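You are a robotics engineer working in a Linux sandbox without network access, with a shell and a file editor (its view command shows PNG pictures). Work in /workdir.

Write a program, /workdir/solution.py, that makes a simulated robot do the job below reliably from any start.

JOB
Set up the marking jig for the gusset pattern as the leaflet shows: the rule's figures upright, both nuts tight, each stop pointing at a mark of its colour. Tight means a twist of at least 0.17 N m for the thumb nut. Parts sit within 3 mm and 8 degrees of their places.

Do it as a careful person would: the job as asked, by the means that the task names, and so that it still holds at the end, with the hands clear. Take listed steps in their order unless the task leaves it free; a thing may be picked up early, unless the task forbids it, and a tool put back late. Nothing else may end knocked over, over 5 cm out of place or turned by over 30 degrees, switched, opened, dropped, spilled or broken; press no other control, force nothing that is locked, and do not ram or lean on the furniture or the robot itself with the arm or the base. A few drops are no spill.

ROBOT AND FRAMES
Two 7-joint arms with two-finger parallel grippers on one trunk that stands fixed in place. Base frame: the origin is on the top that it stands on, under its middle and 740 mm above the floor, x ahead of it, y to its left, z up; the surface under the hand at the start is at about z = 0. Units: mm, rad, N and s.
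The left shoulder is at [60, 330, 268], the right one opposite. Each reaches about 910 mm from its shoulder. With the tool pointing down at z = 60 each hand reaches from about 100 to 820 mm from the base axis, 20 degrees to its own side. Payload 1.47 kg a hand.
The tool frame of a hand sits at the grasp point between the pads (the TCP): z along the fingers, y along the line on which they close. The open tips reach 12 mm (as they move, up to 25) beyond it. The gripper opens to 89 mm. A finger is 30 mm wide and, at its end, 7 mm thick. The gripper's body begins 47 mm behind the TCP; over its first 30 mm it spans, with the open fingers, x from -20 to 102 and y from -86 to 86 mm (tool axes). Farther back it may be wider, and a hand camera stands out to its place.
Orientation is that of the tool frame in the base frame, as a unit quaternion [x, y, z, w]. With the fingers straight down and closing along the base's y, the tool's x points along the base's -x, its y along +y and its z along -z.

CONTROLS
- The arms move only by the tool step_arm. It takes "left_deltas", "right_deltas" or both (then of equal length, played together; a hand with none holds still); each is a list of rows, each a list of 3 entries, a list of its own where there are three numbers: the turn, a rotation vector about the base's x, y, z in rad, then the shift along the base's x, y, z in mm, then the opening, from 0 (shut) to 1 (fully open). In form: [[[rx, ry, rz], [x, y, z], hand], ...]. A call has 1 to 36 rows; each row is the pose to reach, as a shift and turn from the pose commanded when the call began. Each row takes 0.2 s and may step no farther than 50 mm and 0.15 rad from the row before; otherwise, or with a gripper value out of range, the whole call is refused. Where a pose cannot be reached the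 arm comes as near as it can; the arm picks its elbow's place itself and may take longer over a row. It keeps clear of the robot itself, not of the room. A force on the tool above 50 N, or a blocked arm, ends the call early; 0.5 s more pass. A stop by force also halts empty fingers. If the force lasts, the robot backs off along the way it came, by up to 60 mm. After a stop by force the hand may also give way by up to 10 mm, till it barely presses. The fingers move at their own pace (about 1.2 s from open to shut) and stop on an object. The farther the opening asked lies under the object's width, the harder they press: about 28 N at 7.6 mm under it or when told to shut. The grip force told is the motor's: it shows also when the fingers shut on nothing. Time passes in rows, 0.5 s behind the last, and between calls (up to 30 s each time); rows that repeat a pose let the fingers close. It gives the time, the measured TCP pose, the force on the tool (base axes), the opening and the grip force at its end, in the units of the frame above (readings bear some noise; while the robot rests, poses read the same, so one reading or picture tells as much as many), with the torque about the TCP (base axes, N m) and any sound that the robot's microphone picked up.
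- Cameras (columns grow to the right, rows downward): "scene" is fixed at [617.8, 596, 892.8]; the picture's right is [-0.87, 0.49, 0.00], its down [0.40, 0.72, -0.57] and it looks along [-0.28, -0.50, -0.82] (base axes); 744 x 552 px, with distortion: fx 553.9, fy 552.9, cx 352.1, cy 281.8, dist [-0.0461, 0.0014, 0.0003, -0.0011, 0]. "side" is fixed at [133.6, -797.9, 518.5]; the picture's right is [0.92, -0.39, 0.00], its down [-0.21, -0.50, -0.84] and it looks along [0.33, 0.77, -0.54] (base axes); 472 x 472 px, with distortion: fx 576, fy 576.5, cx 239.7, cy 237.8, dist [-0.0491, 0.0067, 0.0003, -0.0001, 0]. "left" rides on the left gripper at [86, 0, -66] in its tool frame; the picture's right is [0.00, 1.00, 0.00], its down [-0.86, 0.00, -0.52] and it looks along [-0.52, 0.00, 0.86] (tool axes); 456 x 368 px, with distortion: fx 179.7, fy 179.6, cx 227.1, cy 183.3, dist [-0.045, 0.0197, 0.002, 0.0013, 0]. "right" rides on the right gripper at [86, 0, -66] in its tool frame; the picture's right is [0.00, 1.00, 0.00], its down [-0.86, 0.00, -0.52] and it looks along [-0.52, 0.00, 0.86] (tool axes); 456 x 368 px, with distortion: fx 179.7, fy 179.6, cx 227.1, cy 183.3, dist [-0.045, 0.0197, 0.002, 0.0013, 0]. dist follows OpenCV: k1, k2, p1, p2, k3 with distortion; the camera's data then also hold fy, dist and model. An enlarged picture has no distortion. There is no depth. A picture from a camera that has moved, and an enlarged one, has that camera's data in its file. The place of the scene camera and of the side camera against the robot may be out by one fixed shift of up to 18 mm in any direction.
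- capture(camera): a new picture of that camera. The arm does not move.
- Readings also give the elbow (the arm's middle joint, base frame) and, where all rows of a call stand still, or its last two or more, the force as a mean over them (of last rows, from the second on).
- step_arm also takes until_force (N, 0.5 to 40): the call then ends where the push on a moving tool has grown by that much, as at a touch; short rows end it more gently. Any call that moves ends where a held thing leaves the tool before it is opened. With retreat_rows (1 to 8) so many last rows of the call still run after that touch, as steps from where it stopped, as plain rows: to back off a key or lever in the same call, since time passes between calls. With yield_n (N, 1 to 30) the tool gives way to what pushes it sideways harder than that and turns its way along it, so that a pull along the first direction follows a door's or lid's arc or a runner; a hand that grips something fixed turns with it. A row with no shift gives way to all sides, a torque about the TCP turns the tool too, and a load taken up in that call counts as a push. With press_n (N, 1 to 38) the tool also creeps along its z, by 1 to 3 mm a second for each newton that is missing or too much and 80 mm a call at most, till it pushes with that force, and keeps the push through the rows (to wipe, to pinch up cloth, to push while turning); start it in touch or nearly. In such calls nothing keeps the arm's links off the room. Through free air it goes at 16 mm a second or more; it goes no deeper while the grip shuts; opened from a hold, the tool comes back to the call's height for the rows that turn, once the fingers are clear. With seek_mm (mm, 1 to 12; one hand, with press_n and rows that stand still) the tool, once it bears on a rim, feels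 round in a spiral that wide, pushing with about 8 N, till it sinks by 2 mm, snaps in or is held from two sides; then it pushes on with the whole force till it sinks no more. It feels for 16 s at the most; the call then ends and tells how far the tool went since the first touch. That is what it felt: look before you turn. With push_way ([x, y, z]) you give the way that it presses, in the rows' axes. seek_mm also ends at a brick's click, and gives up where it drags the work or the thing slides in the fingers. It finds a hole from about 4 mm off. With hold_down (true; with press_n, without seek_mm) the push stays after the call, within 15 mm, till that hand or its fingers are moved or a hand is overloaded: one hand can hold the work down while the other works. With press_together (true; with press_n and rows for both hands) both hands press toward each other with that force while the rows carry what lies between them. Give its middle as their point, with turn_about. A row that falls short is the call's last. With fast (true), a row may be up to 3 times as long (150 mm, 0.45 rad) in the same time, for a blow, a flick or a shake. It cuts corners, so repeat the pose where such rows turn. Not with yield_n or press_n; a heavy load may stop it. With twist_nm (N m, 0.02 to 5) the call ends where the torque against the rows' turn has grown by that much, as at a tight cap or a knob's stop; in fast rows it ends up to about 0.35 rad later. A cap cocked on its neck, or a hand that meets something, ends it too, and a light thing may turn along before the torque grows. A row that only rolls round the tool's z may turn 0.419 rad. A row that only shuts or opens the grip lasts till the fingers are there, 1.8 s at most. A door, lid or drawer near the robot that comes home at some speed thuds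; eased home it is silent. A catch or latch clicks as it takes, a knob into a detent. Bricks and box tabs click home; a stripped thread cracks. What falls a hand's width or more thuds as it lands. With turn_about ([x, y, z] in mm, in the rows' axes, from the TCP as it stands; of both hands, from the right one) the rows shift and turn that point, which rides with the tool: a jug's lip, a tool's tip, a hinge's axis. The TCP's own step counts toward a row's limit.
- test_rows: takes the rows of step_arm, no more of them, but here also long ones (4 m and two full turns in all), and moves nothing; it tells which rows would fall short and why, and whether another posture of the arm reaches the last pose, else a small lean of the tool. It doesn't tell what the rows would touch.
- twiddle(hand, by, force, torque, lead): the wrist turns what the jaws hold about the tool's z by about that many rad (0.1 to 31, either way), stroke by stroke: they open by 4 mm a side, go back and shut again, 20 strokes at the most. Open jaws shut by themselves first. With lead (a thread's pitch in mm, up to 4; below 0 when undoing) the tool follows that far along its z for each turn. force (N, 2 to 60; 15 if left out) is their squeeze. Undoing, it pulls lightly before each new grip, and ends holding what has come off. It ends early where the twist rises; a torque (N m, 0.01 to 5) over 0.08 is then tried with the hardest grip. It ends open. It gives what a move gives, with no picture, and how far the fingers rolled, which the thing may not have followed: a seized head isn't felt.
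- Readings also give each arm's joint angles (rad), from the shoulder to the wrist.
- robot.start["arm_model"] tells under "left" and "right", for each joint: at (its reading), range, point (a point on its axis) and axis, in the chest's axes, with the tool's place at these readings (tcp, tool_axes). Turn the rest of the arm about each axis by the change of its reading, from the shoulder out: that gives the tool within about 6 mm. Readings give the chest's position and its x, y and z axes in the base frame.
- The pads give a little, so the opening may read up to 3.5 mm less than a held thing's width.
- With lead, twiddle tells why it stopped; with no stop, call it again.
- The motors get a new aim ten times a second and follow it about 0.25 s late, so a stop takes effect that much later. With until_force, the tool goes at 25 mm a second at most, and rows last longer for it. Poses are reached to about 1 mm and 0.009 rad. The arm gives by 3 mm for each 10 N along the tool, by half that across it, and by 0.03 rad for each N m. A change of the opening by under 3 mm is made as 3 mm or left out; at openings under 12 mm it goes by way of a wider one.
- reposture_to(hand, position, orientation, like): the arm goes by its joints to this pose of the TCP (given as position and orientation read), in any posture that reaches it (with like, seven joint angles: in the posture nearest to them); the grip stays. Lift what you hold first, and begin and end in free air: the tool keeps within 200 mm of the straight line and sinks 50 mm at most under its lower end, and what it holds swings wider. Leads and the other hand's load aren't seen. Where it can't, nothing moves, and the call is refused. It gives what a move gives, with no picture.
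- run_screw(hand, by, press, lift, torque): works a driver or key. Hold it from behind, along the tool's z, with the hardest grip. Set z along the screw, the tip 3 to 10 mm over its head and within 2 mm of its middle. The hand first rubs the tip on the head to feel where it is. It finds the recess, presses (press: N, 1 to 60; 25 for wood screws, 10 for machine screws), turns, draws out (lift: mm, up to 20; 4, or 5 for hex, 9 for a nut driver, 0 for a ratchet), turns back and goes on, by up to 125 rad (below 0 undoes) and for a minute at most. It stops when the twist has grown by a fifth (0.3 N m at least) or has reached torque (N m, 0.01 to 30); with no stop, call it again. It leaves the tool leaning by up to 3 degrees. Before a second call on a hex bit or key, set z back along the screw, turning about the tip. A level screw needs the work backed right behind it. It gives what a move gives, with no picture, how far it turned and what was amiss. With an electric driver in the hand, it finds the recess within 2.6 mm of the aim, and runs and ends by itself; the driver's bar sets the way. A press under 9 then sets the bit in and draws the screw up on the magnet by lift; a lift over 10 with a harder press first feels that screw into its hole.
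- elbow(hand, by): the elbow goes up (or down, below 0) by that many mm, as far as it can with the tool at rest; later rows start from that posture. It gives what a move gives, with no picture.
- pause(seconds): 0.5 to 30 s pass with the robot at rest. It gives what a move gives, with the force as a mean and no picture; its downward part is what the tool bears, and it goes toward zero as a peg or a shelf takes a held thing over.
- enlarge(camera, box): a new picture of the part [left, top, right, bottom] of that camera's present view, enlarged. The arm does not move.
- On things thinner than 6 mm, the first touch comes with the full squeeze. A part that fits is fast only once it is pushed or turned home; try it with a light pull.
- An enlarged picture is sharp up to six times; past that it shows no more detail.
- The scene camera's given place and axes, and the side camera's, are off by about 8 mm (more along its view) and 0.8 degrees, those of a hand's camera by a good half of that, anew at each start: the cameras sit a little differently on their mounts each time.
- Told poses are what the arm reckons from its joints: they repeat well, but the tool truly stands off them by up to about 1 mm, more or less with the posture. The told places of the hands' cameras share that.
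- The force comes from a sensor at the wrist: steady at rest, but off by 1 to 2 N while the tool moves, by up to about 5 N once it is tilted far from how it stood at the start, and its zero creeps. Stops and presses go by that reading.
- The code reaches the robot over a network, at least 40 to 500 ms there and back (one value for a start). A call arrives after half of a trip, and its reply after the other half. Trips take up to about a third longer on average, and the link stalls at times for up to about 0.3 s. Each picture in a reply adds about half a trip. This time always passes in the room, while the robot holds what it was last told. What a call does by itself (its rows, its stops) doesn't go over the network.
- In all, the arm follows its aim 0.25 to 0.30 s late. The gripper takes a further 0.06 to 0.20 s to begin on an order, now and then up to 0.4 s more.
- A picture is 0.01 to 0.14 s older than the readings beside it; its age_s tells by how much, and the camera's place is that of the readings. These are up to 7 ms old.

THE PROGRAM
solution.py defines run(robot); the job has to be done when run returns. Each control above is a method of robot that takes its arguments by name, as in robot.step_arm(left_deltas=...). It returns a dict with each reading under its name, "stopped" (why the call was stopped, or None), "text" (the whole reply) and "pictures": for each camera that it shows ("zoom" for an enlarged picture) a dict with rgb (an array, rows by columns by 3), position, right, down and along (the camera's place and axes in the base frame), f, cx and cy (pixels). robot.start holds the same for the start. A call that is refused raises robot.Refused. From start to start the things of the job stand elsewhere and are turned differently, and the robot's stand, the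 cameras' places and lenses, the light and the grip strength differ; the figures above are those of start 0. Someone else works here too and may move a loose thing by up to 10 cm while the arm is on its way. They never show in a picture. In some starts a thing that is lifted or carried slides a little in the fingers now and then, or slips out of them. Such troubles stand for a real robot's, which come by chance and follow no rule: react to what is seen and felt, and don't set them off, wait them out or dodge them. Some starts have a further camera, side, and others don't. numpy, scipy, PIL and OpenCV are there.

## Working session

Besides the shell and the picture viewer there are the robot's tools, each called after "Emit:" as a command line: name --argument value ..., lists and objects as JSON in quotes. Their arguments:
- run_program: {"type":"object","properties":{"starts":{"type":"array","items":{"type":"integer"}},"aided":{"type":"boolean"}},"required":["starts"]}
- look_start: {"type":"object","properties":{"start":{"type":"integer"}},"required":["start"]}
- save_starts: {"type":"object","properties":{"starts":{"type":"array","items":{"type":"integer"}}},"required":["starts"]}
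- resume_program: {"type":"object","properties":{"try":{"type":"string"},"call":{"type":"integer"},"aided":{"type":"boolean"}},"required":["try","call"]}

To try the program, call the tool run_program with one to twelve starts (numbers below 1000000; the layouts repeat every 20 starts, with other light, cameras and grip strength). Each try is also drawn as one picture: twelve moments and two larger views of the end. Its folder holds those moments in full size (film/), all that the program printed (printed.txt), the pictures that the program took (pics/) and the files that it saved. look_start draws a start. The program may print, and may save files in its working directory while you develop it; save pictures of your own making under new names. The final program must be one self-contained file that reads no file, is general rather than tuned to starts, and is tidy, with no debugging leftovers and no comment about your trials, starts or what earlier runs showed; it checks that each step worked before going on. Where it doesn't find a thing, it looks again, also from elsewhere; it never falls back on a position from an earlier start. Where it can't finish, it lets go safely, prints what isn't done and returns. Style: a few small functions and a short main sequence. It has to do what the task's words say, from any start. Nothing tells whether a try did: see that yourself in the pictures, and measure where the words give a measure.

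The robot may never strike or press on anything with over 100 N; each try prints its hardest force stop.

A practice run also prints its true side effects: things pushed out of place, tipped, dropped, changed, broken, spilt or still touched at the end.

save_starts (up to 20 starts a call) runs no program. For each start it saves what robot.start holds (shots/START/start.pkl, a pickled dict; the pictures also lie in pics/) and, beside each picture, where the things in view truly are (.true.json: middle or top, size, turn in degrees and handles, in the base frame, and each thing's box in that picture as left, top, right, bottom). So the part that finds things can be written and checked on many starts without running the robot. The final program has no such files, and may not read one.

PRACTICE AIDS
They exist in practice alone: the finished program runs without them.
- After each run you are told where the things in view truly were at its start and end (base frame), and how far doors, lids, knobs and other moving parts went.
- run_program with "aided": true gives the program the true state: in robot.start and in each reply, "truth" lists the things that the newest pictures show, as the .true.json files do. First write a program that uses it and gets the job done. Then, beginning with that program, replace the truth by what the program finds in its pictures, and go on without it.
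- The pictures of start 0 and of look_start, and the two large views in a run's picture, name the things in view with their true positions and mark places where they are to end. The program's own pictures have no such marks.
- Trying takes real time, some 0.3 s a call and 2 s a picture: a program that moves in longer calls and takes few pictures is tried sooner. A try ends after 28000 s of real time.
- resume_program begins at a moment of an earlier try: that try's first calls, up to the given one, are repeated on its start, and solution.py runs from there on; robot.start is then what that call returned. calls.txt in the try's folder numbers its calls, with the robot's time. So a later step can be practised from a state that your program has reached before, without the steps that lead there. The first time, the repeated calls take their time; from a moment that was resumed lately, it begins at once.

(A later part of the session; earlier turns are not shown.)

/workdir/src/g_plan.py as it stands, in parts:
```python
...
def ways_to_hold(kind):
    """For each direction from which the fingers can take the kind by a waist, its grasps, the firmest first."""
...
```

```bash
cd /workdir; cat src/e_arm.py src/f_bench.py
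```

```text
# ---------------------------------------------------------------- one arm

OPEN = 88.8
DOWN = pose(turn=(0, np.pi, 0))


class Trouble(Exception):
    """A step did not go as planned."""


def pointing_down(x, y, z, yaw=0.0):
    return flat(x, y, z, yaw) @ DOWN


def twist_between(A, B):
    """The part of the turn from A to B that is a roll about the tool's z."""
    x, y, z, w = Rotation.from_matrix(A[:3, :3].T @ B[:3, :3]).as_quat(canonical=True)
    return 2 * np.arctan2(z, w)


def between(A, B, twist, part):
    """The pose part of the way from A to B, with this much roll in all."""
    swing = turn_between(A @ flat(0, 0, 0, twist), B)
    T = pose(turn=swing * part) @ A @ flat(0, 0, 0, twist * part)
    T[:3, 3] = A[:3, 3] + part * (B[:3, 3] - A[:3, 3])
    return T


def rows_between(A, B, stride, twist=None):
    """Poses that lead straight from A to B, at most a stride apart."""
    twist = twist_between(A, B) if twist is None else twist
    swing = norm(turn_between(A @ flat(0, 0, 0, twist), B))
    n = int(np.ceil(max(gap(A, B)[0] / stride, (abs(twist) + swing) / 0.145, 1)))
    return [between(A, B, twist, k / n) for k in range(1, n + 1)]


class Chain:
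    """Kinematics of one arm."""

    def __init__(self, start, side):
        model = start["arm_model"][side]
        chest = pose(start["chest position"])
        self.at, self.range = np.array(model["at"]), np.array(model["range"])
        self.points, self.axes = apply(chest, model["point"]), unit(np.array(model["axis"]))
        self.tool = chest @ frame(model["tcp"], *unit(np.array(model["tool_axes"][1:])))
        self.shoulder, self.sense = self.points[0], np.sign(self.axes[0, 2])

    def forward(self, q):
        """The tool's pose, and a point and the direction of each joint's axis."""
        T, points, axes = np.eye(4), [], []
        for point, axis, angle in zip(self.points, self.axes, q - self.at):
            points.append(T[:3, :3] @ point + T[:3, 3])
            axes.append(T[:3, :3] @ axis)
            joint = pose(turn=axis * angle)
            joint[:3, 3] = point - joint[:3, :3] @ point
            T = T @ joint
        return T @ self.tool, np.array(points), np.array(axes)

    def follow(self, q, goal, steps=30):
        """Joints near q, elbow up, that reach the goal (the last joint unbounded), and how far they miss."""
        for _ in range(steps):
            T, points, axes = self.forward(q)
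            miss = np.r_[(goal[:3, 3] - T[:3, 3]) / 300, turn_between(T, goal)]
            J = np.vstack([np.cross(axes, T[:3, 3] - points).T / 300, axes.T])
            back = J.T @ inv(J @ J.T + 1e-3 * np.eye(6))
            upright = -np.array([0, 0, 0.5, 0, 0.1, 0, 0]) * q
            step = back @ miss + (np.eye(7) - inv(J.T @ J + 1e-6 * np.eye(7)) @ J.T @ J) @ upright
            q = q + step * min(1, 0.5 / (abs(step).max() + 1e-9))
            q[:6] = np.clip(q[:6], self.range[:6, 0] + 0.1, self.range[:6, 1] - 0.1)
            if abs(step).max() < 3e-3:
                break
        return q, norm(miss)

    def solve(self, goal):
        """Elbow-up joints for the goal, or None if it is out of reach."""
        wrist = apply(goal, (0, 0, -250)) - self.shoulder
        if not 180 < norm(wrist) < 700:
            return None
        q = np.array([self.sense * np.arctan2(wrist[1], wrist[0]), 0.1, 0, 1.8, 0, 1.2, 0])
        start = self.forward(q)[0]
        q[6] = self.sense * twist_between(start, goal)
        q, miss = self.follow(q, goal)
        q[6] = (q[6] + np.pi) % (2 * np.pi) - np.pi
        return q if miss < 0.01 else None

    def go(self, q, A, B):
        """The joints at B, the roll that leads there without passing the wrist's stop, and the worst miss on the way."""
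        twist, worst = twist_between(A, B), 0
        for T in rows_between(A, B, 30)[::-4][::-1]:
            q, miss = self.follow(q, T, 8)
            worst = max(worst, miss)
        laps = 2 * np.pi * round(q[6] / (2 * np.pi))
        return q - laps * np.eye(7)[6], twist - self.sense * laps, worst


class Arm:
    """Moves one hand to poses in the base frame and takes its pictures."""

    def __init__(self, robot, side):
        self.robot, self.side, self.reply = robot, side, robot.start
        self.chain = Chain(robot.start, side)
        self.outward = np.sign(self.chain.shoulder[1])
        self.home = np.array([340, 230 * self.outward, 260])
        self.lens, self.mount, self.grey = robot.start["pictures"][side], MOUNT, None
        self.pose, self.asked, self.parked = self.measured(), OPEN, False
        self.camera_offset = (told_camera(self.lens) @ inv(MOUNT))[:3, 3] - self.pose[:3, 3]
        self.part, self.hold = None, None

    def reading(self, name):
        return np.array(self.reply[f"{self.side}_{name}"])

    @property
    def opening(self):
        return float(self.reading("width"))

    def measured(self):
        return pose(self.reading("position"), Rotation.from_quat(self.reading("orientation")).as_rotvec())

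    def distance_to(self, points):
        return norm(points[..., :2] - self.chain.shoulder[:2], axis=-1)

    def settle(self):
        self.reply = self.robot.pause(seconds=0.5)
        self.pose = self.measured()

    def deltas(self, poses):
        return {f"{self.side}_deltas": [[turn_between(self.pose, T).tolist(), (T[:3, 3] - self.pose[:3, 3]).tolist(),
                                         self.asked / OPEN] for T in poses]}

    def can_play(self, poses):
        every = -(-len(poses) // 36)
        return f"{self.side} hand would fall short" not in self.robot.test_rows(**self.deltas(poses[::-every][::-1]))

    def play(self, poses, **options):
        """Go through the poses, one a row. False if the call was stopped or fell short."""
        self.parked = False
        for start in range(0, len(poses), 36):
            batch = poses[start:start + 36]
            self.reply = self.robot.step_arm(**self.deltas(batch), **options)
            self.pose = batch[-1]
            distance, angle = gap(self.pose, self.measured())
            if self.reply["stopped"] or distance > 4 or angle > 2:
                self.settle()
                return False
        return True

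    def feel(self, goal, stride=5.0, force=5.0):
        """Go straight to the goal, but stop at a touch. Returns how far short of it the tool ends."""
        self.play(rows_between(self.pose, goal, stride), until_force=force)
        return gap(self.pose, goal)[0]

    def grip(self, opening):
        self.asked = float(np.clip(opening, 0, OPEN))
        self.play([self.pose])

    def grips(self, width):
        return width - 3.8 < self.opening < width + 2 and self.reading("gripper_force") > 5

    def twiddle(self, by, torque):
        """Screw on what is between the fingers. True if the twist rose to the torque."""
        self.reply = self.robot.twiddle(hand=self.side, by=float(by), lead=1.0, torque=torque)
        stopped, self.asked = self.reply["stopped"], self.opening
        self.settle()
        return "twist" in (stopped or "")

    def picture(self, box):
        picture = self.robot.enlarge(camera=self.side, box=[float(b) for b in box])["pictures"]["zoom"]
        self.pose = shifted(told_camera(picture) @ inv(MOUNT), -self.camera_offset)
        return View(picture, self.pose, self.mount, self.opening, self.grey)

    def zoom(self, point, radius):
        """An enlarged picture of what lies within the radius of a point."""
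        local = apply(inv(self.pose @ self.mount), point)
        size = np.array(self.lens["rgb"].shape[1::-1])
        half = size * np.clip(self.lens["f"] * radius * norm(local) / local[2] ** 2 / size[1], 1 / 12, 0.47)
        middle = np.clip((self.lens["cx"], self.lens["cy"]) + self.lens["f"] * local[:2] / local[2], half, size - half)
        return self.picture([*(middle - half), *(middle + half)])

    def tiles(self):
        """Four enlarged pictures that cover the camera's view."""
        size = np.array(self.lens["rgb"].shape[1::-1])
        corners = itertools.product((0.01, 0.47), (0.01, 0.25))
        return [self.picture([*(size * corner), *(size * np.add(corner, 0.52))]) for corner in corners]


# ---------------------------------------------------------------- the bench, and moving about it

class Bench:
    """The two arms and what is known of the things before them."""

    def __init__(self, robot):
        self.arms = [Arm(robot, "left"), Arm(robot, "right")]
        self.stand = [Thing(TABLE, np.eye(4)), Thing(TRUNK, np.eye(4))]
        self.jig = self.leaflet = self.top = None
        self.trays, self.parts = [], []
        self.hints = {}
        self.chance = np.random.default_rng(0)

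    def things(self, but=None):
        return [t for t in (*self.stand, self.jig, self.leaflet, *self.trays, *self.parts) if t not in (None, but)]

    def near(self, point, reach, but=None):
        """The things that may hide some of what lies within the reach of a point."""
        return [t for t in self.things(but)[2:] if norm(t.centre - point) < t.shape.radius + reach + 60]

    def beside(self, part):
        return self.near(part.centre, part.shape.radius, part)

    def loose(self, kind):
        return [part for part in self.parts if part.kind is kind and part.place is None]

    def missing(self):
        return [kind for kind in KINDS for _ in range(kind.count - sum(part.kind is kind for part in self.parts))]

    def forget(self, part):
        self.parts.remove(part)
        self.hints[part.kind] = part.pose

    def move_jig(self, T):
        self.jig.pose = T
        for part in self.parts:
            if part.place is not None:
                part.pose = T @ part.place

    def nearest_arm(self, point):
        return min(self.arms, key=lambda arm: arm.distance_to(point))


def route(bench, arm, A, B, q, part=None, hold=None):
    """Rows from A up, across and down to B that keep the hand and its part clear, and the joints at B."""
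    space = Space(bench.things(part))
    hand = hand_shape(round(max(arm.asked, 0 if part else arm.opening) / 4) * 4 + 2)

    def room(T):
        least = space.clearance(hand, T, 14)
        return space.clearance(part.shape, T @ hold, least) if part else least
    for height, detour in itertools.product((0, 110, 150, 200, 260, 330), (False, True)):
        up, over = (lifted(T, max(0, height - T[2, 3])) for T in (A, B))
        rise, fall = rows_between(A, up, 30), rows_between(over, B, 25)
        corners = [up, over]
        if detour:
            corners.insert(1, between(up, over, twist_between(up, over), 0.5))
            corners[1][:2, 3] = arm.home[:2]
        joints, across, worst = q, [], 0
        for start, end in zip(corners, corners[1:]):
            joints, twist, miss = arm.chain.go(joints, start, end)
            across += rows_between(start, end, 48, twist)
            worst = max(worst, miss)
        if worst < 0.02 and all(room(T) > min(room(end), 13) - 1 for end, rows in ((A, rise), (B, fall)) for T in rows):
            if all(room(T) > 13 for T in across):
                return rise + [up] + across + [over] + fall, joints
    raise Trouble(f"the {arm.side} hand has no free way")


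def park(bench, arm):
    if not arm.parked:
        arm.asked = OPEN
        go(bench, arm, pointing_down(230, 560 * arm.outward, 280, np.pi / 2 * arm.outward))
        arm.parked = True


def go(bench, arm, goal):
    if not arm.play(route(bench, arm, arm.pose, goal, arm.reading("joint angles"), arm.part, arm.hold)[0]):
        raise Trouble(f"the {arm.side} hand was stopped on its way")


def make_way(bench, arm):
    for other in bench.arms:
        if other is not arm:
            park(bench, other)


def travel(bench, arm, goal):
    make_way(bench, arm)
    go(bench, arm, goal)


def look_from(bench, arm, point, distance, turn):
    """Bring the camera to about this distance from the point: beyond it, or so many degrees around it."""
    away = point - arm.chain.shoulder
    T = pointing_down(0, 0, 0, np.arctan2(away[1], away[0]) + np.pi + np.radians(turn))
    T[:3, 3] = point - T[:3, :3] @ (MOUNT[:3, 3] + distance * unit(np.array([-0.45, 0, 1])))
    T[2, 3] = max(T[2, 3], 160)
    arm.asked, space = OPEN, Space(bench.things())
    for pull in (0, 0.15, 0.3, 0.5, 0.75, 1):
        goal = shifted(T, pull * (arm.home - T[:3, 3]))
        if strain(arm, goal) < 1.5 and space.clearance(hand_shape(OPEN), goal, 25) > 24:
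            with contextlib.suppress(Trouble):
                return travel(bench, arm, goal)
    raise Trouble(f"the {arm.side} hand finds no place to look from")


def strain(arm, tool):
    """How awkward a pose is for the arm: 0 if easy, infinite if out of reach."""
    q = arm.chain.solve(tool)
    if q is None:
        return np.inf
    over = np.maximum(0, (1 - q[3], q[3] - 2.7, abs(q[4]) - 1, 0.35 - q[5], abs(q[6]) - 1.6, abs(q[6]) - 2.5))
    return over @ (2.5, 3, 0.4, 2, 0.4, 4)


# ---------------------------------------------------------------- taking stock

OVERLOOKS = ((330, 330, 0), (420, 250, 180), (380, 400, 90), (380, 150, -90))


def overview(bench, attempt):
    """For each arm, pictures of its side of the bench from high up; each attempt looks from elsewhere."""
    x, y, yaw = OVERLOOKS[attempt % len(OVERLOOKS)]
    views = {}
    for arm in sorted(bench.arms, key=lambda arm: arm.parked):
        arm.asked = OPEN
        travel(bench, arm, pointing_down(x, y * arm.outward, 380, np.radians(yaw) * arm.outward))
        views[arm] = arm.tiles()
        if arm.grey is None:
            arm.grey = grey_of(views[arm])
        for view in views[arm]:
            view.grey = arm.grey
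    return views


def set_camera(bench, arm, far_views, attempt):
    """Find how the camera sits on the hand, and with it the jig's exact pose. True if the pictures then agree."""
    close_views = []
    for x, distance, turn in ((-110, 230, -135), (110, 300, -45), (-110, 300, 45), (110, 230, 135)):
        point = apply(bench.jig.pose, (x, 0, 20))
        look_from(bench, arm, point, distance + 30 * attempt, turn)
        close_views.append(arm.zoom(point, 125))
    views, found = close_views + far_views, []
    for turn in (0, np.pi):
        T, mount = calibrate(bench.jig.pose @ flat(0, 0, 0, turn), views)
        found.append((min(edge_match(JIG, T, [view]) for view in close_views), T, mount))
    merit, bench.jig.pose, arm.mount = max(found, key=first)
    for view in views:
        view.mount = arm.mount
    return merit > 0.55


def find_tray(shape, plan, side, views):
    rough = find_rectangle(np.isin(plan, ("wood", "cream", "gold", "brown", "red")) * side, 155, 105)
    poses = [fit(shape, rough @ flat(0, 0, 0, turn), views, (6, 6, 0.3, 0.1, 0.1, 2), slides=(10, 6)) for turn in (0, np.pi)]
    return Thing(shape, max(poses, key=lambda T: edge_match(shape, T, views)))


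def survey(bench):
    """Find the jig, the leaflet and the trays, set both cameras, and find the parts."""
    for attempt in range(3):
        tiles = overview(bench, attempt)
        views = sum(tiles.values(), [])
        plan = plan_of(views)
        bench.top = find_table(plan)
        bench.leaflet = Thing(LEAFLET, find_leaflet(views))
        bench.jig = Thing(JIG, find_rectangle((plan == "pale") * bench.top, 190, 72))
        if all(set_camera(bench, arm, tiles[arm], attempt) for arm in reversed(tiles)):
            break
    else:
        raise Trouble("the jig was not found")
    bench.leaflet.pose, plan = find_leaflet(views), plan_of(views)
    leftward = PLAN[..., 1] > bench.jig.pose[1, 3]
    bench.trays = [find_tray(shape, plan, bench.top * side, tiles[arm])
                   for shape, side, arm in zip((LEFT_TRAY, RIGHT_TRAY), (leftward, ~leftward), bench.arms)]
    for kind, place in ((RULE, (0, -19, 21)), (PATTERN, (0, 59, 21)), (PENCIL, (-110, -79, 7))):
        bench.hints[kind] = bench.trays[0].pose @ pose(place)
    search(bench, views)


def likely_places(bench, views, spare):
    """Where the plan shows the colours of missing parts that no known thing explains: kinds, point and rough pose."""
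    wanted = [kind for kind in bench.missing() if kind not in bench.hints]
    plan = plan_of(views, [bench.leaflet, *bench.parts] + [Thing(kind.shape, T) for kind, T in bench.hints.items()])
    places = []
    for colour in dict.fromkeys(kind.colours[0] for kind in wanted):
        kinds, share = [kind for kind in wanted if kind.colours[0] == colour], (plan == colour) * bench.top
        if kinds[0] in (RULE, PATTERN):
            share *= JIG.solids[0].distance(apply(inv(bench.jig.pose), PLAN.reshape(-1, 3))).reshape(share.shape) > 8 \
                if colour == "pale" else True
            T = lifted(find_rectangle(share, *kinds[0].shape.corners.max(0)[:2]), 15)
            places.append((kinds, T[:3, 3], T))
        else:
            radius = min(kind.shape.radius for kind in kinds)
            places += [(list(dict.fromkeys(kinds)), point, None) for point in find_blobs(share, radius, len(kinds) + spare)]
    return places


def identify(bench, kinds, point, hint, views):
    """Add the missing part that these views show near the point, if they show one."""
    best = SURE, None, None
    for kind in kinds:
        if kind in bench.missing() and best[0] < 0.85:
            best = max(best, (*locate(kind, point, views, bench.near(point, kind.shape.radius), hint), kind), key=first)
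    _, T, kind = best
    if kind:
        part = Thing(kind.shape, T, kind)
        if all(norm(other.centre - part.centre) > 8 for other in bench.parts):
            bench.parts.append(part)


def inspect(bench, places, attempt):
    """Look at the places from three sides, group by group, and add the parts that lie there."""
    while places:
        arm = min((bench.nearest_arm(point) for _, point, _ in places), key=lambda arm: arm.parked)
        points = np.array([point for _, point, _ in places])
        own = np.array([bench.nearest_arm(point) is arm for point in points])
        chosen = own & (norm(points - np.median(points[own], 0), axis=1) < 260)
        chosen[own.argmax()] |= not chosen.any()
        group, places = list(itertools.compress(places, chosen)), list(itertools.compress(places, ~chosen))
        middle = (points[chosen].min(0) + points[chosen].max(0)) / 2
        radii = [1.2 * max(kind.shape.radius for kind in kinds) + 18 for kinds, _, _ in group]
        shots = []
        for turn in np.array((-120, 0, 120)) + (0, 20, -20)[attempt % 3]:
            look_from(bench, arm, middle, 250 if len(group) == 1 and radii[0] < 100 else 320, turn)
            shots.append([arm.zoom(point, radius) for point, radius in zip([middle, *points[chosen]], [220, *radii])])
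        wide_views, *close_views = map(list, zip(*shots))
        for tray in bench.trays:
            if norm(tray.centre - middle) < 120:
                tray.pose = fit(tray.shape, tray.pose, wide_views, (2, 2, 0.3, 0.1, 0.1, 0.7), bench.parts, (4,))
        for place, views in zip(group, close_views):
            identify(bench, *place, views)


def search(bench, views=None):
    """Look for the parts that aren't accounted for: where they are expected, and then all over the bench."""
    for attempt in range(5):
        places = [([kind], apply(T, kind.shape.centre), T) for kind, T in bench.hints.items()]
        if views:
            places += likely_places(bench, views, attempt)
        bench.hints = {}
        inspect(bench, places, attempt)
        if not bench.missing():
            return
        views = sum(overview(bench, attempt).values(), []) if attempt < 4 else None
```

```bash
cd /workdir; cat src/g_plan.py src/h_work.py; cat /tmp/ds.py
```

```text
# ---------------------------------------------------------------- choosing how to move a part

@dataclass(eq=False)
class Grasp:
    """The tool's pose in a part's frame, the part's width there, and the opening to come and go with."""
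    pose: np.ndarray
    width: float
    opening: float
    cost: float

    @property
    def hand(self):
        return hand_shape(self.opening, self.width + 5)


@functools.cache
def ways_to_hold(kind):
    """For each direction from which the fingers can take the kind by a waist, its grasps, the firmest first."""
    ways = []
    for middle, half, axis, cost in kind.waists:
        closing, u, v = np.roll(np.eye(3), -axis, 0)
        width, tip = 2 * half[axis], fingertip(2 * half[axis])
        face = middle + np.array([a * u + b * v for a, b in itertools.product(np.linspace(-0.9, 0.9, 10), repeat=2)]) * half
        for angle, sign in itertools.product(np.radians(range(0, 360, 10)), (1, -1) if kind.likeness == 1 else (1,)):
            z, grasps = np.cos(angle) * u + np.sin(angle) * v, []
            extent = abs(z) @ half
            for depth, side in itertools.product(np.arange(extent + 1.5, 3.4 - extent, -max(1.5, extent / 7)), (0, -6, 6, -12, 12)):
                T = frame(middle + z * (depth - tip), sign * closing, z) @ pose((side, 0, 0))
                local = apply(inv(T), face)
                cover = np.mean((abs(local[:, 0]) < 15) & (abs(local[:, 2] - tip + 20) < 20))
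                if cover > 0.25 and width < 75:
                    firmness = cost + 2.5 * (1 - cover) ** 2 + 0.02 * abs(side) + 0.01 * (extent - depth)
                    grasps += [Grasp(T, width, width + play, firmness + extra) for play, extra in ((11, 0), (6, 0.6))]
            if grasps:
                ways.append(sorted(grasps, key=lambda grasp: grasp.cost))
    return ways


def lookout(tool):
    """Where the hand waits and looks before it goes to this pose."""
    return lifted(backed(tool, 55), 60)


class Stance:
    """A way of holding a part at one pose, and what that costs in strain and in lack of room."""

    def __init__(self, part, way, T, space, cost, place=None):
        self.part, self.way, self.pose, self.space, self.cost, self.place = part, way, T, space, cost, place
        self.strains, self.squeezes = {}, {}

    def strain(self, arm):
        if arm not in self.strains:
            self.strains[arm] = strain(arm, self.pose @ self.way[0].pose) + 0.1 * arm.parked
        return self.strains[arm]

    def tightness(self, grasp):
        if grasp not in self.squeezes:
            tool, least = lifted(self.pose, self.part.kind.drop) @ grasp.pose, 3.5
            for T in (tool, backed(tool, 12), backed(tool, 35), lifted(tool, 20), lookout(tool)):
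                least = self.space.clearance(grasp.hand, T, least, 0.7) if least > 0.7 else least
            self.squeezes[grasp] = 0.3 * (3.5 - least) ** 2 if least > 0.7 else np.inf
        return self.squeezes[grasp]


@dataclass
class Leg:
    """One move of a part by one hand."""
    arm: Arm
    grasp: Grasp
    take: Stance
    give: Stance


def uprightness(up):
    """0 for a part that stands upright, 1 for one that lies, 2 for one that is upside down."""
    return round(np.arccos(np.clip(up[2], -1, 1)) / (np.pi / 2))


def resting_poses(bench, part, next_arm):
    """Costs and poses for putting the part aside on clear bench, where the next arm can take it up."""
    spots = PLAN[::10, ::10][(bench.top & np.roll(bench.top, 40, 1) & np.roll(bench.top, -40, 1))[::10, ::10]] * (1, 1, 0.3)
    room = np.min([t.shape.distance(apply(inv(t.pose), spots)) for t in bench.things()[1:]], 0)
    costs = np.where(room > part.shape.radius + 12, (np.maximum(0, 130 - room) / 70) ** 2, np.inf)
    costs += norm(spots - part.centre, axis=1) / 600
    for arm in (bench.nearest_arm(part.centre), next_arm):
        costs += np.maximum(0, abs(arm.distance_to(spots) - 430) - 110) / 80
    found = []
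    for _ in range(3):
        spot, cost = spots[costs.argmin()], costs.min() + 3.5 + 3 * part.moves
        costs[norm(spots - spot, axis=1) < 110] = np.inf
        for up, yaw in itertools.product(part.kind.rests, np.radians(range(0, 360, 30))):
            R = flat(0, 0, 0, yaw) @ standing_on(up)
            T = shifted(R, (*(spot - apply(R, part.shape.centre))[:2], -apply(R, part.shape.corners)[:, 2].min()))
            inward = max(0, R[:2, 2] @ unit(next_arm.chain.shoulder - spot)[:2])
            found.append((cost + 3 * uprightness(up) + 3 * (uprightness(up) >= uprightness(part.pose[2])) + inward, T, None))
    return found


def pairings(bench, part, ends, doubt):
    """Stances for taking the part and for giving it up at one of the ends, paired, with the cost of their leaning."""
    kind, crowded, free = part.kind, Space(bench.things()), Space(bench.things(part))
    ups = np.array([T[2, :3] for _, T, _ in ends]).reshape(-1, 3)
    for way in ways_to_hold(kind):
        tool, takes, gives = way[0].pose, [], []
        for T in (part.pose @ turn for turn in kind.turns):
            if lean_of(T @ tool) < 62:
                cost = 1.2 * (lean_of(T @ tool) / 45) ** 2 + doubt * bench.chance.random()
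                takes.append(Stance(part, way, T, crowded, cost))
        for cost, T, place in itertools.compress(ends, (ups @ tool[:3, 2] < -0.45) & bool(takes)):
            lean, camera_down = lean_of(T @ tool), max(0, -(T @ tool)[2, 0])
            if place is None:
                gives.append(Stance(part, way, T, free, cost + (lean / 45) ** 2))
            elif lean <= kind.lean:
                gives.append(Stance(part, way, T, free, cost + 2 * (lean / 45) ** 2 + 1.5 * camera_down, place))
        yield from ((take.cost + give.cost, take, give) for take in takes for give in gives)


def cheapest(pairs, arms):
    best, least = None, np.inf
    for (base, take, give), arm in itertools.product(pairs, arms):
        if base >= least:
            break
        for stance in (take, give):
            base += stance.strain(arm) if base < least else 0
        for grasp in take.way:
            cost = base + grasp.cost
            if cost >= least:
                break
            for stance in (take, give):
                cost += stance.tightness(grasp) if cost < least else 0
            if cost < least:
                best, least = Leg(arm, grasp, take, give), cost
    return best


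def out_of_reach(bench, leg):
    """The stance that the arm can't get to along a free way, if there is one."""
    arm, part, hold = leg.arm, leg.take.part, inv(leg.grasp.pose)
    take, give = leg.take.pose @ leg.grasp.pose, leg.give.pose @ leg.grasp.pose
    make_way(bench, arm)
    arm.asked, stance = leg.grasp.opening, leg.take
    with contextlib.suppress(Trouble):
        rows, q = route(bench, arm, arm.pose, lookout(take), arm.reading("joint angles"))
        rows += [backed(take, 35), take]
        if arm.can_play(rows):
            stance = leg.give
            rows += [take] + route(bench, arm, lifted(take, RISE), lifted(give, part.kind.entry + HOVER), q, part, hold)[0]
            if arm.can_play(rows + [give]):
                return None
    return stance


def choose_leg(bench, jobs, doubt):
    """The best leg for one of the jobs, each a part with its possible ends; None if there is none."""
    pairs = sorted((pair for part, ends in jobs for pair in pairings(bench, part, ends, doubt)), key=first)
    for _ in range(20):
        leg = cheapest(pairs, bench.arms)
        stance = leg and out_of_reach(bench, leg)
        if not stance:
            return leg
        stance.strains[leg.arm] = np.inf


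def plan_move(bench, kind, place, doubt):
    """A leg that fits a part of this kind, or makes that easier: by turning it, passing it on or clearing its neighbour."""
    goal, parts = bench.jig.pose @ place, bench.loose(kind)
    next_arm = bench.nearest_arm(goal[:3, 3])
    seats = [(0, goal @ turn, place @ turn) for turn in kind.turns]
    leg = choose_leg(bench, [(part, seats + resting_poses(bench, part, next_arm)) for part in parts], doubt)
    if not leg:
        def distance(other):
            return min(norm(other.centre - point) for point in [goal[:3, 3]] + [part.centre for part in parts])
        for other in sorted((p for p in bench.parts if p.place is None and p not in parts and distance(p) < 130), key=distance):
            leg = leg or choose_leg(bench, [(other, resting_poses(bench, other, next_arm))], doubt)
    if not leg:
        raise Trouble(f"no grasp reaches the {kind.name}")
    return leg


# ---------------------------------------------------------------- moving a part

RISE, HOVER = 45, 25
STUD_THREAD = 6


def look_at(bench, arm, part, spread, views=()):
    """Take one more picture of a part that lies about where it is expected, and correct its pose."""
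    views = [*views, arm.zoom(part.centre, 1.15 * part.shape.radius + 8)]
    merit, T = refit(part.kind, part.pose, views, bench.beside(part), spread)
    if merit < 0.55:
        raise Trouble(f"the {part.kind.name} is not where it was expected")
    part.pose = T
    return views


def take(bench, leg):
    """Go to the part, looking twice on the way, grip it and lift it."""
    arm, part, grasp = leg.arm, leg.take.part, leg.grasp
    spread = (2, 2, 1.5, 1, 1, 3) if part.shape.radius < 100 else (2, 2, 1, 0.3, 0.2, 0.7)
    part.pose = leg.take.pose
    travel(bench, arm, lookout(part.pose @ grasp.pose))
    views = look_at(bench, arm, part, spread)
    if arm.feel(backed(part.pose @ grasp.pose, 35), 10) > 3:
        raise Trouble(f"something is in the way of the {part.kind.name}")
    look_at(bench, arm, part, spread, views)
    distance, angle = gap(part.pose, leg.take.pose)
    if distance > 6 or angle > 8:
        raise Trouble(f"the {part.kind.name} has moved")
    if arm.feel(part.pose @ grasp.pose, 2.5, 4) > 2.5 + part.kind.drop / 4:
        raise Trouble(f"the fingers don't get around the {part.kind.name}")
    arm.grip(grasp.width - part.kind.squeeze)
    if not arm.grips(grasp.width):
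        raise Trouble(f"the fingers missed the {part.kind.name}")
    arm.part, arm.hold = part, inv(arm.pose) @ part.pose
    arm.hold[1, 3] = inv(grasp.pose)[1, 3]
    if arm.feel(lifted(arm.pose, RISE), 5, 12) > 5 or not arm.grips(grasp.width):
        raise Trouble(f"the {part.kind.name} did not come up")


def aim(bench, leg):
    """See how the part sits in the fingers and where the jig lies; returns the tool's pose with the part at its end."""
    arm, part, kind = leg.arm, leg.take.part, leg.take.part.kind
    part.pose = arm.pose @ arm.hold
    views = [arm.zoom(part.centre, 1.15 * part.shape.radius + 12)]
    spread = np.array((2, 0.5, 2, 1.5, 5, 1.5)) * (1, 1, 1, *[min(1, 50 / part.shape.radius)] * 3)
    merit, T = refit(kind, arm.pose @ arm.hold, views, bench.beside(part), spread, arm.pose)
    if merit < 0.7:
        slid = refit(kind, arm.pose @ arm.hold, views, bench.beside(part), spread * (4, 1, 3, 1, 3, 1), arm.pose)
        merit, T = max((merit, T), slid, key=first)
    if merit < 0.5 or not arm.grips(leg.grasp.width):
        raise Trouble(f"the {kind.name} has slipped")
    part.pose, arm.hold = T, inv(arm.pose) @ T
    if leg.give.place is None:
        return leg.give.pose @ inv(arm.hold)
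    if part.shape.radius < 100:
        views.append(arm.zoom(apply(bench.jig.pose, leg.give.place[:3, 3]), 130))
    bench.move_jig(fit(JIG, bench.jig.pose, views, (1.5, 1.5, 0.7, 0.1, 0.1, 0.4), bench.parts))
    return bench.jig.pose @ leg.give.place @ inv(arm.hold)


def deliver(bench, leg):
    """Carry the part over its end, line it up, and lower it till it or a finger touches."""
    arm, part, kind = leg.arm, leg.take.part, leg.take.part.kind
    entry = 0 if leg.give.place is None else kind.entry
    travel(bench, arm, lifted(leg.give.pose @ inv(arm.hold), kind.entry + HOVER))
    for _ in range(3):
        for look in range(4):
            goal = aim(bench, leg)
            if look and offset(kind, part.pose, lifted(goal @ arm.hold, entry + 6), 0.2) < 0.8:
                break
            if Space(bench.things(part)).clearance(leg.grasp.hand, lifted(goal, kind.drop), 1) < -1.5:
                raise Trouble(f"the {kind.name} has slid too far in the fingers")
            arm.feel(lifted(goal, entry + 6))
        if arm.feel(lifted(goal, -1.5), 1.5, 4) < kind.drop + 4.5:
            part.pose = goal @ arm.hold
            return
        arm.feel(lifted(goal, entry + 12), 5, 12)
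    raise Trouble(f"the {kind.name} does not go in")


def offset(kind, T, goal, height_share=0.6):
    """How far the farthest corner of a part lies from where it would be at the goal; height counts less."""
    corners = kind.shape.corners * (1, 1, 1) if kind.likeness < 3 else kind.shape.corners * Z
    return min(norm((apply(T, corners) - apply(goal @ turn, corners)) * (1, 1, height_share), axis=1).max() for turn in kind.turns[:2])


def let_go(arm, opening):
    arm.part = None
    arm.grip(opening)
    start = arm.pose
    arm.feel(backed(start, 35), 5, 10)
    arm.play(rows_between(arm.pose, lookout(start), 25))


def put_back(bench, leg):
    """After trouble: lower what the hand still holds where it came from, let go, and have the part looked for."""
    arm, part = leg.arm, leg.take.part
    if arm.part and arm.grips(leg.grasp.width):
        with contextlib.suppress(Trouble):
            if arm.pose[2, 3] > (leg.take.pose @ leg.grasp.pose)[2, 3] + 15 or gap(arm.pose @ arm.hold, leg.take.pose)[0] > 15:
                travel(bench, arm, lifted(leg.take.pose @ inv(arm.hold), RISE))
        arm.feel(lifted(arm.pose, -arm.pose[2, 3]), 3, 4)
    if arm.part:
        part.pose = arm.pose @ arm.hold
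        part.pose[2, 3] = min(part.pose[2, 3], 25)
    let_go(arm, leg.grasp.opening)
    bench.forget(part)


def move(bench, leg):
    part = leg.take.part
    try:
        take(bench, leg)
        deliver(bench, leg)
    except Trouble:
        put_back(bench, leg)
        raise
    let_go(leg.arm, leg.grasp.opening)
    part.moves += 1
    try:
        look_at(bench, leg.arm, part, (1.5, 1.5, 1, 2, 2, 2) if part.shape.radius < 100 else (1, 1, 1, 0.5, 0.5, 0.3))
    except Trouble:
        bench.forget(part)
        raise


def put_in_place(bench, kind, place):
    """Bring a part of this kind to its place, given in the jig's frame, and return it."""
    setbacks = 0
    for _ in range(12):
        try:
            if bench.hints or not bench.loose(kind):
                search(bench)
            for part in bench.parts:
                if part.kind is kind and offset(kind, part.pose, bench.jig.pose @ place) < kind.leeway:
                    part.place = place
                    return part
            if not bench.loose(kind):
                break
            move(bench, plan_move(bench, kind, place, 0.7 * setbacks))
        except Trouble as trouble:
            print(f"Trying again: {trouble}.")
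            setbacks += 1
    raise Trouble(f"the {kind.name} could not be {'fitted' if bench.loose(kind) else 'found'}")


def tighten(bench, nut):
    """Screw a nut that rests on its stud down until it is tight."""
    seat = lifted(nut.place, -STUD_THREAD)
    arm = min(bench.arms, key=lambda arm: arm.distance_to(nut.centre) + 100 * arm.parked)
    tools = [nut.pose @ turn @ pointing_down(0, 0, 5 + fingertip(24)) for turn in NUT.turns]
    space = Space(bench.things(nut))
    tool = min(tools, key=lambda T: strain(arm, T) + norm(turn_between(arm.pose, T)) / 9
               - space.clearance(hand_shape(36), T, 10))
    arm.asked = 36
    travel(bench, arm, lookout(tool))
    if arm.feel(backed(tool, 12), 10) > 3 or arm.feel(tool, 2.5) > 3:
        raise Trouble("the fingers don't get around the nut")
    for _ in range(5):
        sunk = tool[2, 3] - arm.pose[2, 3]
        if sunk > STUD_THREAD + 2 or arm.twiddle(min(31, 2 * np.pi * (STUD_THREAD + 2.2 - sunk)), 0.2):
            break
    firm = [arm.twiddle(2, torque) for torque in (0.22, 0.3)]
    let_go(arm, 36)
    nut.pose = bench.jig.pose @ seat
    look_at(bench, arm, nut, (0.5, 0.5, 3, 1, 1, 1))
    if not any(firm) or offset(NUT, nut.pose, bench.jig.pose @ seat) > 2:
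        raise Trouble("a nut could not be tightened")
    nut.place = seat


# ---------------------------------------------------------------- the job

def read_marks(bench):
    """For each kind of stop, the slots (their x in the jig) that face the pattern's marks of its colour."""
    pattern = next(part for part in bench.parts if part.kind is PATTERN)
    arm = min(bench.arms, key=lambda arm: arm.distance_to(pattern.centre) + 200 * arm.parked)
    views = []
    for turn in (0, 90, -90, 45):
        look_from(bench, arm, pattern.centre, 260, turn)
        views += [arm.zoom(apply(pattern.pose, (x, 20, 2)), 85) for x in (-65, 65)]
        T = fit(pattern.shape, pattern.pose, views, (2, 2, 0.5, 0.1, 0.1, 0.5), bench.beside(pattern))
        slots = {kind: SLOTS[marks_seen(kind.colours, apply(T, PATTERN.marks), views) > 0.45] for kind in STOPS}
        if all(len(slots[kind]) == kind.count for kind in STOPS):
            return slots
    raise Trouble("the pattern's marks could not be read")


def disturbed(bench):
    """Look over the jig from two sides; returns the parts that have left their places."""
    found = []
    for side in (-1, 1):
        parts = [part for part in bench.parts if part.place is not None and part.kind not in (RULE, PATTERN, NUT)
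                 and side * (part.place[0, 3] - 1) > 0]
        middle = apply(bench.jig.pose, (90 * side, 0, 20))
        arm, shots = min(bench.arms, key=lambda arm: arm.distance_to(middle) + 200 * arm.parked), []
        for turn in (-70, 70):
            look_from(bench, arm, middle, 280, turn)
            shots.append([arm.zoom(middle, 150)] + [arm.zoom(part.centre, 1.15 * part.shape.radius + 15) for part in parts])
        wide_views, *close_views = map(list, zip(*shots))
        bench.move_jig(fit(JIG, bench.jig.pose, wide_views, (1.5, 1.5, 1, 0.1, 0.1, 0.4), bench.parts))
        for part, views in zip(parts, close_views):
            merit, T = refit(part.kind, part.pose, views, bench.beside(part), (1.5, 1.5, 1, 2, 2, 2))
            if merit < 0.55 or offset(part.kind, T, part.pose) > part.kind.leeway:
                found.append(part)
    return found


def assemble(bench):
    """The leaflet's steps, in its order."""
    put_in_place(bench, RULE, flat(0, 23, 20))
    for x in (-168, 168):
        tighten(bench, put_in_place(bench, NUT, flat(x, 23, 23 + STUD_THREAD)))
    put_in_place(bench, FENCE, flat(-165, -40, 20))
    put_in_place(bench, PATTERN, flat(0, -23, 20))
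    for kind, slots in read_marks(bench).items():
        for x in slots:
            put_in_place(bench, kind, flat(x, 52, 20))
    put_in_place(bench, SQUARE, flat(38, -20.2, 22))
    for x in (-85, 108):
        put_in_place(bench, WEIGHT, flat(x, -27, 22))
    put_in_place(bench, PENCIL, flat(172, -45, 20))


def recheck(bench):
    for _ in range(3):
        strays = [(part, part.place) for part in disturbed(bench)]
        if not strays:
            return
        for part, place in strays:
            bench.forget(part)
            put_in_place(bench, part.kind, place)
    raise Trouble("parts keep leaving their places")


def run(robot):
    bench = Bench(robot)
    try:
        survey(bench)
        assemble(bench)
        recheck(bench)
        print("The jig is set up.")
    except (Trouble, robot.Refused) as trouble:
        undone = [kind.name for kind in KINDS if bench.loose(kind) or kind in bench.missing()]
        print(f"Not done: {trouble}. Still to be fitted: {', '.join(undone) or 'nothing'}.")
    for arm in bench.arms:
        with contextlib.suppress(Trouble, robot.Refused):
            park(bench, arm)
import sys,pickle,os,time
for f in sorted(os.listdir('/workdir/src')):
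    if f.endswith('.py') and f[0]<'z' and not f.startswith('y_'): exec(compile(open('/workdir/src/'+f).read(),'/workdir/src/'+f,'exec'))
NS=[0,2,3,4,5,6,7,8,10,11,14,18]
R=np.radians
def mk(p):
    v=View(dict(rgb=p['rgb'],f=p['f'],cx=p['cx'],cy=p['cy']),p['tool'],p['mount'],p['opening'],p.get('grey')); v.tag,v.hand=p['tag'],p['hand']; return v
def load(n,run='009'):
    L=[mk(p) for p in pickle.load(open(f'/workdir/runs/{run}_start{n}/log.pkl','rb'))]
    try: th=pickle.load(open(f'/workdir/runs/{run}_start{n}/truth.pkl','rb'))
    except Exception: th=None
    return L,th
def sel(L,tag,hand=None): return [v for v in L if v.tag==tag and hand in(None,v.hand)]
def tpose(th,name):
    t=[t for t in th if name in t['name']][0]; return flat(*t['centre'][:2],0,R(t['yaw']))
def sheet(ims,cols=4,scale=1,out='/tmp/m.png'):
    h=max(i.shape[0] for i in ims); w=max(i.shape[1] for i in ims)
    ims=[cv2.copyMakeBorder(i,0,h-i.shape[0],0,w-i.shape[1],0) for i in ims]
    ims=ims+[np.zeros_like(ims[0])]*(-len(ims)%cols)
    o=np.vstack([np.hstack(ims[k:k+cols]) for k in range(0,len(ims),cols)])[...,::-1]
    cv2.imwrite(out,cv2.resize(o,None,fx=scale,fy=scale,interpolation=cv2.INTER_AREA))
def draw(v,items,text='',im=None):
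    im=v.rgb.copy() if im is None else im
    for sh,T in items:
        idx,_=sh.visible(apply(inv(T),v.eye))
        for u in v.project(apply(T,sh.points[idx])).clip(-9,999): cv2.circle(im,tuple(np.round(u).astype(int).tolist()),1,(0,255,255),-1)
    cv2.putText(im,text,(4,18),0,0.6,(255,255,0),2)
    return im
def calload(n):
    L,th=load(n); CAL=pickle.load(open('/tmp/CAL.pkl','rb'))
    for v in L: v.mount=CAL[n,v.hand][1]
    for h in('left','right'):
        g=grey_of(sel(L,'survey',h))
        for v in L:
            if v.hand==h: v.grey=g
    return L,th,CAL[n,'left'][0]
def ortho(v,F,xs,ys,z,S):
    U,V=np.meshgrid(np.arange(xs[0],xs[1],1/S),np.arange(ys[1],ys[0],-1/S)); px=v.project(apply(F,np.dstack([U,V,np.full_like(U,z)]))).astype('f4')
    return cv2.remap(v.rgb,px[...,0],px[...,1],cv2.INTER_CUBIC)
def grid(im,xs,ys,S,st=20):
    im=im.copy()
    for k in range(-400,401,st):
        c=(255,0,0) if k%100==0 else (0,255,255)
        for m in range(-400,401,st):
            cv2.circle(im,(int((k-xs[0])*S),int((ys[1]-m)*S)),2 if k%100==0 and m%100==0 else 1,(255,0,0) if k%100==0 or m%100==0 else (0,255,255),-1)
    return im
from scipy.spatial import cKDTree
class O:
    kind=None
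    def __init__(s,shape,pose): s.shape,s.pose=shape,pose
def shapefit(make,g,keys,items,spread,reaches=(3,2,1.5,1,1,.7,.7),gs=1.5):
    for r in reaches:
        sh=make(g); tree=cKDTree(sh.points); dP=[]
        for k in keys:
            s2=make({**g,k:g[k]+.01}); j=cKDTree(np.c_[s2.points,abs(s2.tangents)]).query(np.c_[sh.points,abs(sh.tangents)])[1]
            d=(s2.points[j]-sh.points)/.01; d[norm(d,axis=1)>3]=0; dP.append(d)
        H=np.eye(len(keys))/gs**2; b=np.zeros(len(keys))
        for it in items:
            it[0]=T=fit(sh,it[0],it[1],spread,it[2],reaches=(r,r)); rows=[]
            A=np.eye(4); A[:3,3]=apply(T,sh.centre)
            for v in it[1]:
                P,w,px,n=outline(sh,T,v,it[2])
                if len(P)<8: continue
                sc=v.f/norm(apply(T,P)-v.eye,axis=1); off,m=nearest_edges(v,px,n,max(1.5,r*sc.mean())); idx=tree.query(P)[1]
                cols=[apply(T,P+.01*d[idx]) for d in dP]+[apply(A@pose(e[:3],R(e[3:]))@inv(A)@T,P) for e in np.diag(spread)*.01]
                Jm=np.array([((v.project(c)-px)*n).sum(1)/.01/sc for c in cols]).T
                rows.append(np.c_[Jm,off/sc,w*m/(1+(off/sc/(r/3))**2)])
            M=np.vstack(rows); Jm,e,w=M[:,:-2],M[:,-2],M[:,-1]; Hh=(Jm.T*w)@Jm; bb=(Jm.T*w)@e; k=len(keys)
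            K=Hh[:k,k:]@inv(Hh[k:,k:]+np.eye(6)); H+=Hh[:k,:k]-K@Hh[k:,:k]; b+=bb[:k]-K@bb[k:]
        for k,d in zip(keys,np.linalg.solve(H,b)): g[k]+=d
    print({k:round(float(g[k]),2) for k in keys},np.round([edge_match(sh,it[0],it[1],it[2]) for it in items],2))
    return make(g)
```

View /workdir/start0/pics/000_scene.png

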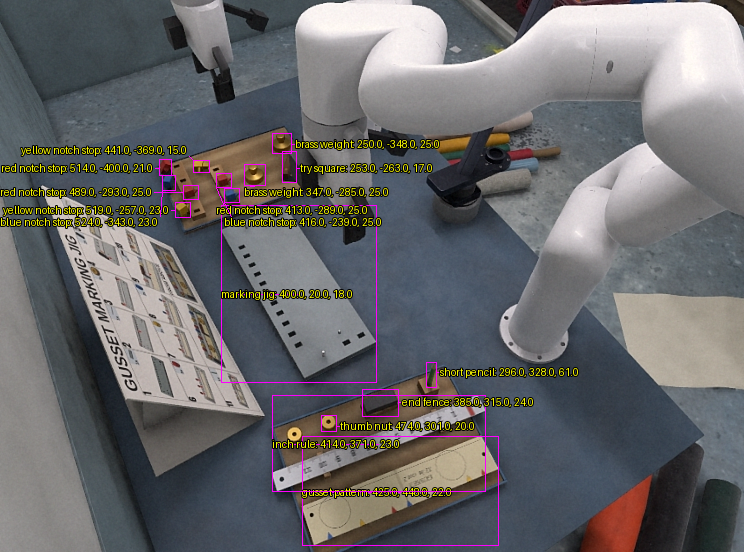

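```bash
cd /workdir; cat /tmp/a3.py; ls /tmp/*.pkl; cat dev_tail.py | head -50; export OMP_NUM_THREADS=1 OPENBLAS_NUM_THREADS=1; cat src/*.py > /tmp/sol.py; time python -c "
import sys; sys.path.insert(0,'/tmp'); import sol
import time
for k in sol.KINDS:
    t=time.time(); w=sol.ways_to_hold(k); print(k.name,len(w),sum(map(len,w)),round(time.time()-t,2))
"
```

```text
exec(open('/tmp/ds.py').read())
cv2.setNumThreads(1)
TR=pickle.load(open('/tmp/TR.pkl','rb')); LF=pickle.load(open('/tmp/LF.pkl','rb'))
KN={'red notch stop':STOPS[0],'yellow notch stop':STOPS[1],'blue notch stop':STOPS[2],'end fence':FENCE,'thumb nut':NUT,'try square':SQUARE,'brass weight':WEIGHT,'short pencil':PENCIL}
def groups(n):
    L,th,J=calload(n); out=[]
    fixed=[O(JIG,J),O(LEFT_TRAY,TR[n,'left']),O(RIGHT_TRAY,TR[n,'right']),O(LEAFLET,LF[n])]
    for t in th:
        if t['name'] not in KN: continue
        c=np.array(t['centre']); V=[v for v in L if v.tag==t['name']]
        V=sorted(V,key=lambda v:norm(v.project(c)-v.size/2))[:3]
        out.append((KN[t['name']],t,V))
    return out,fixed
def work(n):
    G,fixed=groups(n); res=[]
    for kind,t,V in G:
        c=np.array(t['centre']); t0=time.time()
        m,T=locate(kind,np.array([c[0]+4,c[1]-5,20]),V,fixed)
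        res.append((n,kind.name,t,m,T,time.time()-t0))
    return res
if __name__=='__main__':
    import multiprocessing as mp
    with mp.Pool(2) as p: RES=sum(p.map(work,NS),[])
    pickle.dump(RES,open('/tmp/RES.pkl','wb'))
    for n,name,t,m,T,dt in RES:
        k=[k for k in KN.values() if k.name==name][0]
        e=apply(T,k.shape.centre)-t['centre']; tilt=np.degrees(np.arccos(T[2,2].clip(-1,1)))
        dy=(np.degrees(yaw_of(T))-t['yaw']+180/k.likeness)%(360/k.likeness)-180/k.likeness if k.likeness<3 else 0
        if m<.72 or norm(e)>2.2 or abs(tilt-t['tilt'])>4 or (abs(dy)>5 and not 70<tilt<110): print(n,name,round(m,2),e.round(1),round(tilt),t['tilt'],round(dy))
    for k in KN.values(): print(k.name,np.round(np.percentile([r[3] for r in RES if r[1]==k.name],[0,50,100]),2),round(np.mean([r[5] for r in RES if r[1]==k.name]),1))
/tmp/CAL.pkl
/tmp/CAL2.pkl
/tmp/D0.pkl
/tmp/D15.pkl
/tmp/LF.pkl
/tmp/RES.pkl
/tmp/S.pkl
/tmp/TR.pkl
/tmp/cal_left0.pkl
import pickle
LOG=[]
def keep(v,tag,side=''):
    LOG.append(dict(rgb=v.rgb,f=v.f,cx=v.centre[0],cy=v.centre[1],tool=v.tool,mount=v.mount,opening=v.opening,tag=tag,hand=side))
def save(): pickle.dump(LOG,open('log.pkl','wb'))
def viewpose(Xp,dist,yaw,slant):
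    T=pointing_down(0,0,0,np.radians(yaw)); a=np.radians(slant)
    cam=np.array(Xp)-dist*(T[:3,:3]@[-np.sin(a),0,np.cos(a)])
    T[:3,3]=cam-T[:3,:3]@MOUNT[:3,3]; return T
def go(a,T):
    q=a.chain.solve(T); ok=a.move(T)
    print(a.side,ok,T[:3,3].round(),'pred',None if q is None else q.round(2),'real',a.reading('joint angles').round(2))
rule 72 6200 0.19
pattern 72 6120 0.18
pencil 36 3196 0.1
fence 72 7216 0.26
try square 144 13840 0.48
weight 72 4844 0.14
red stop 216 17512 0.54
yellow stop 216 17512 0.54
blue stop 216 17512 0.54
nut 36 1960 0.05
real	0m3.713s
user	0m3.579s
sys	0m0.068s
```

```bash
cd /workdir; ls runs/009_start0 runs/009_start0/pics | head -30; head -5 runs/009_start0/calls.txt; cat runs/009_start0/pics/001*.json | head -40; du -sh runs; df -h /workdir /tmp | tail -2
```

```text
runs/009_start0:
calls.txt
film
film.png
log.pkl
pics
printed.txt
solution.py
truth.pkl

runs/009_start0/pics:
000_left.json
000_left.png
000_right.json
000_right.png
000_scene.json
000_scene.png
000_side.json
000_side.png
003_zoom.json
003_zoom.png
004_zoom.json
004_zoom.png
005_zoom.json
005_zoom.png
007_zoom.json
007_zoom.png
008_zoom.json
008_zoom.png
009_zoom.json
1 2.5 s step_arm
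2 4.0 s step_arm
3 4.3 s enlarge
4 4.8 s enlarge
5 5.2 s enlarge
813M	runs
/dev/vda        252G  2.3G   79G   3% /
/dev/vda        252G  2.3G   79G   3% /cat: 'runs/009_start0/pics/001*.json': No such file or directory
```

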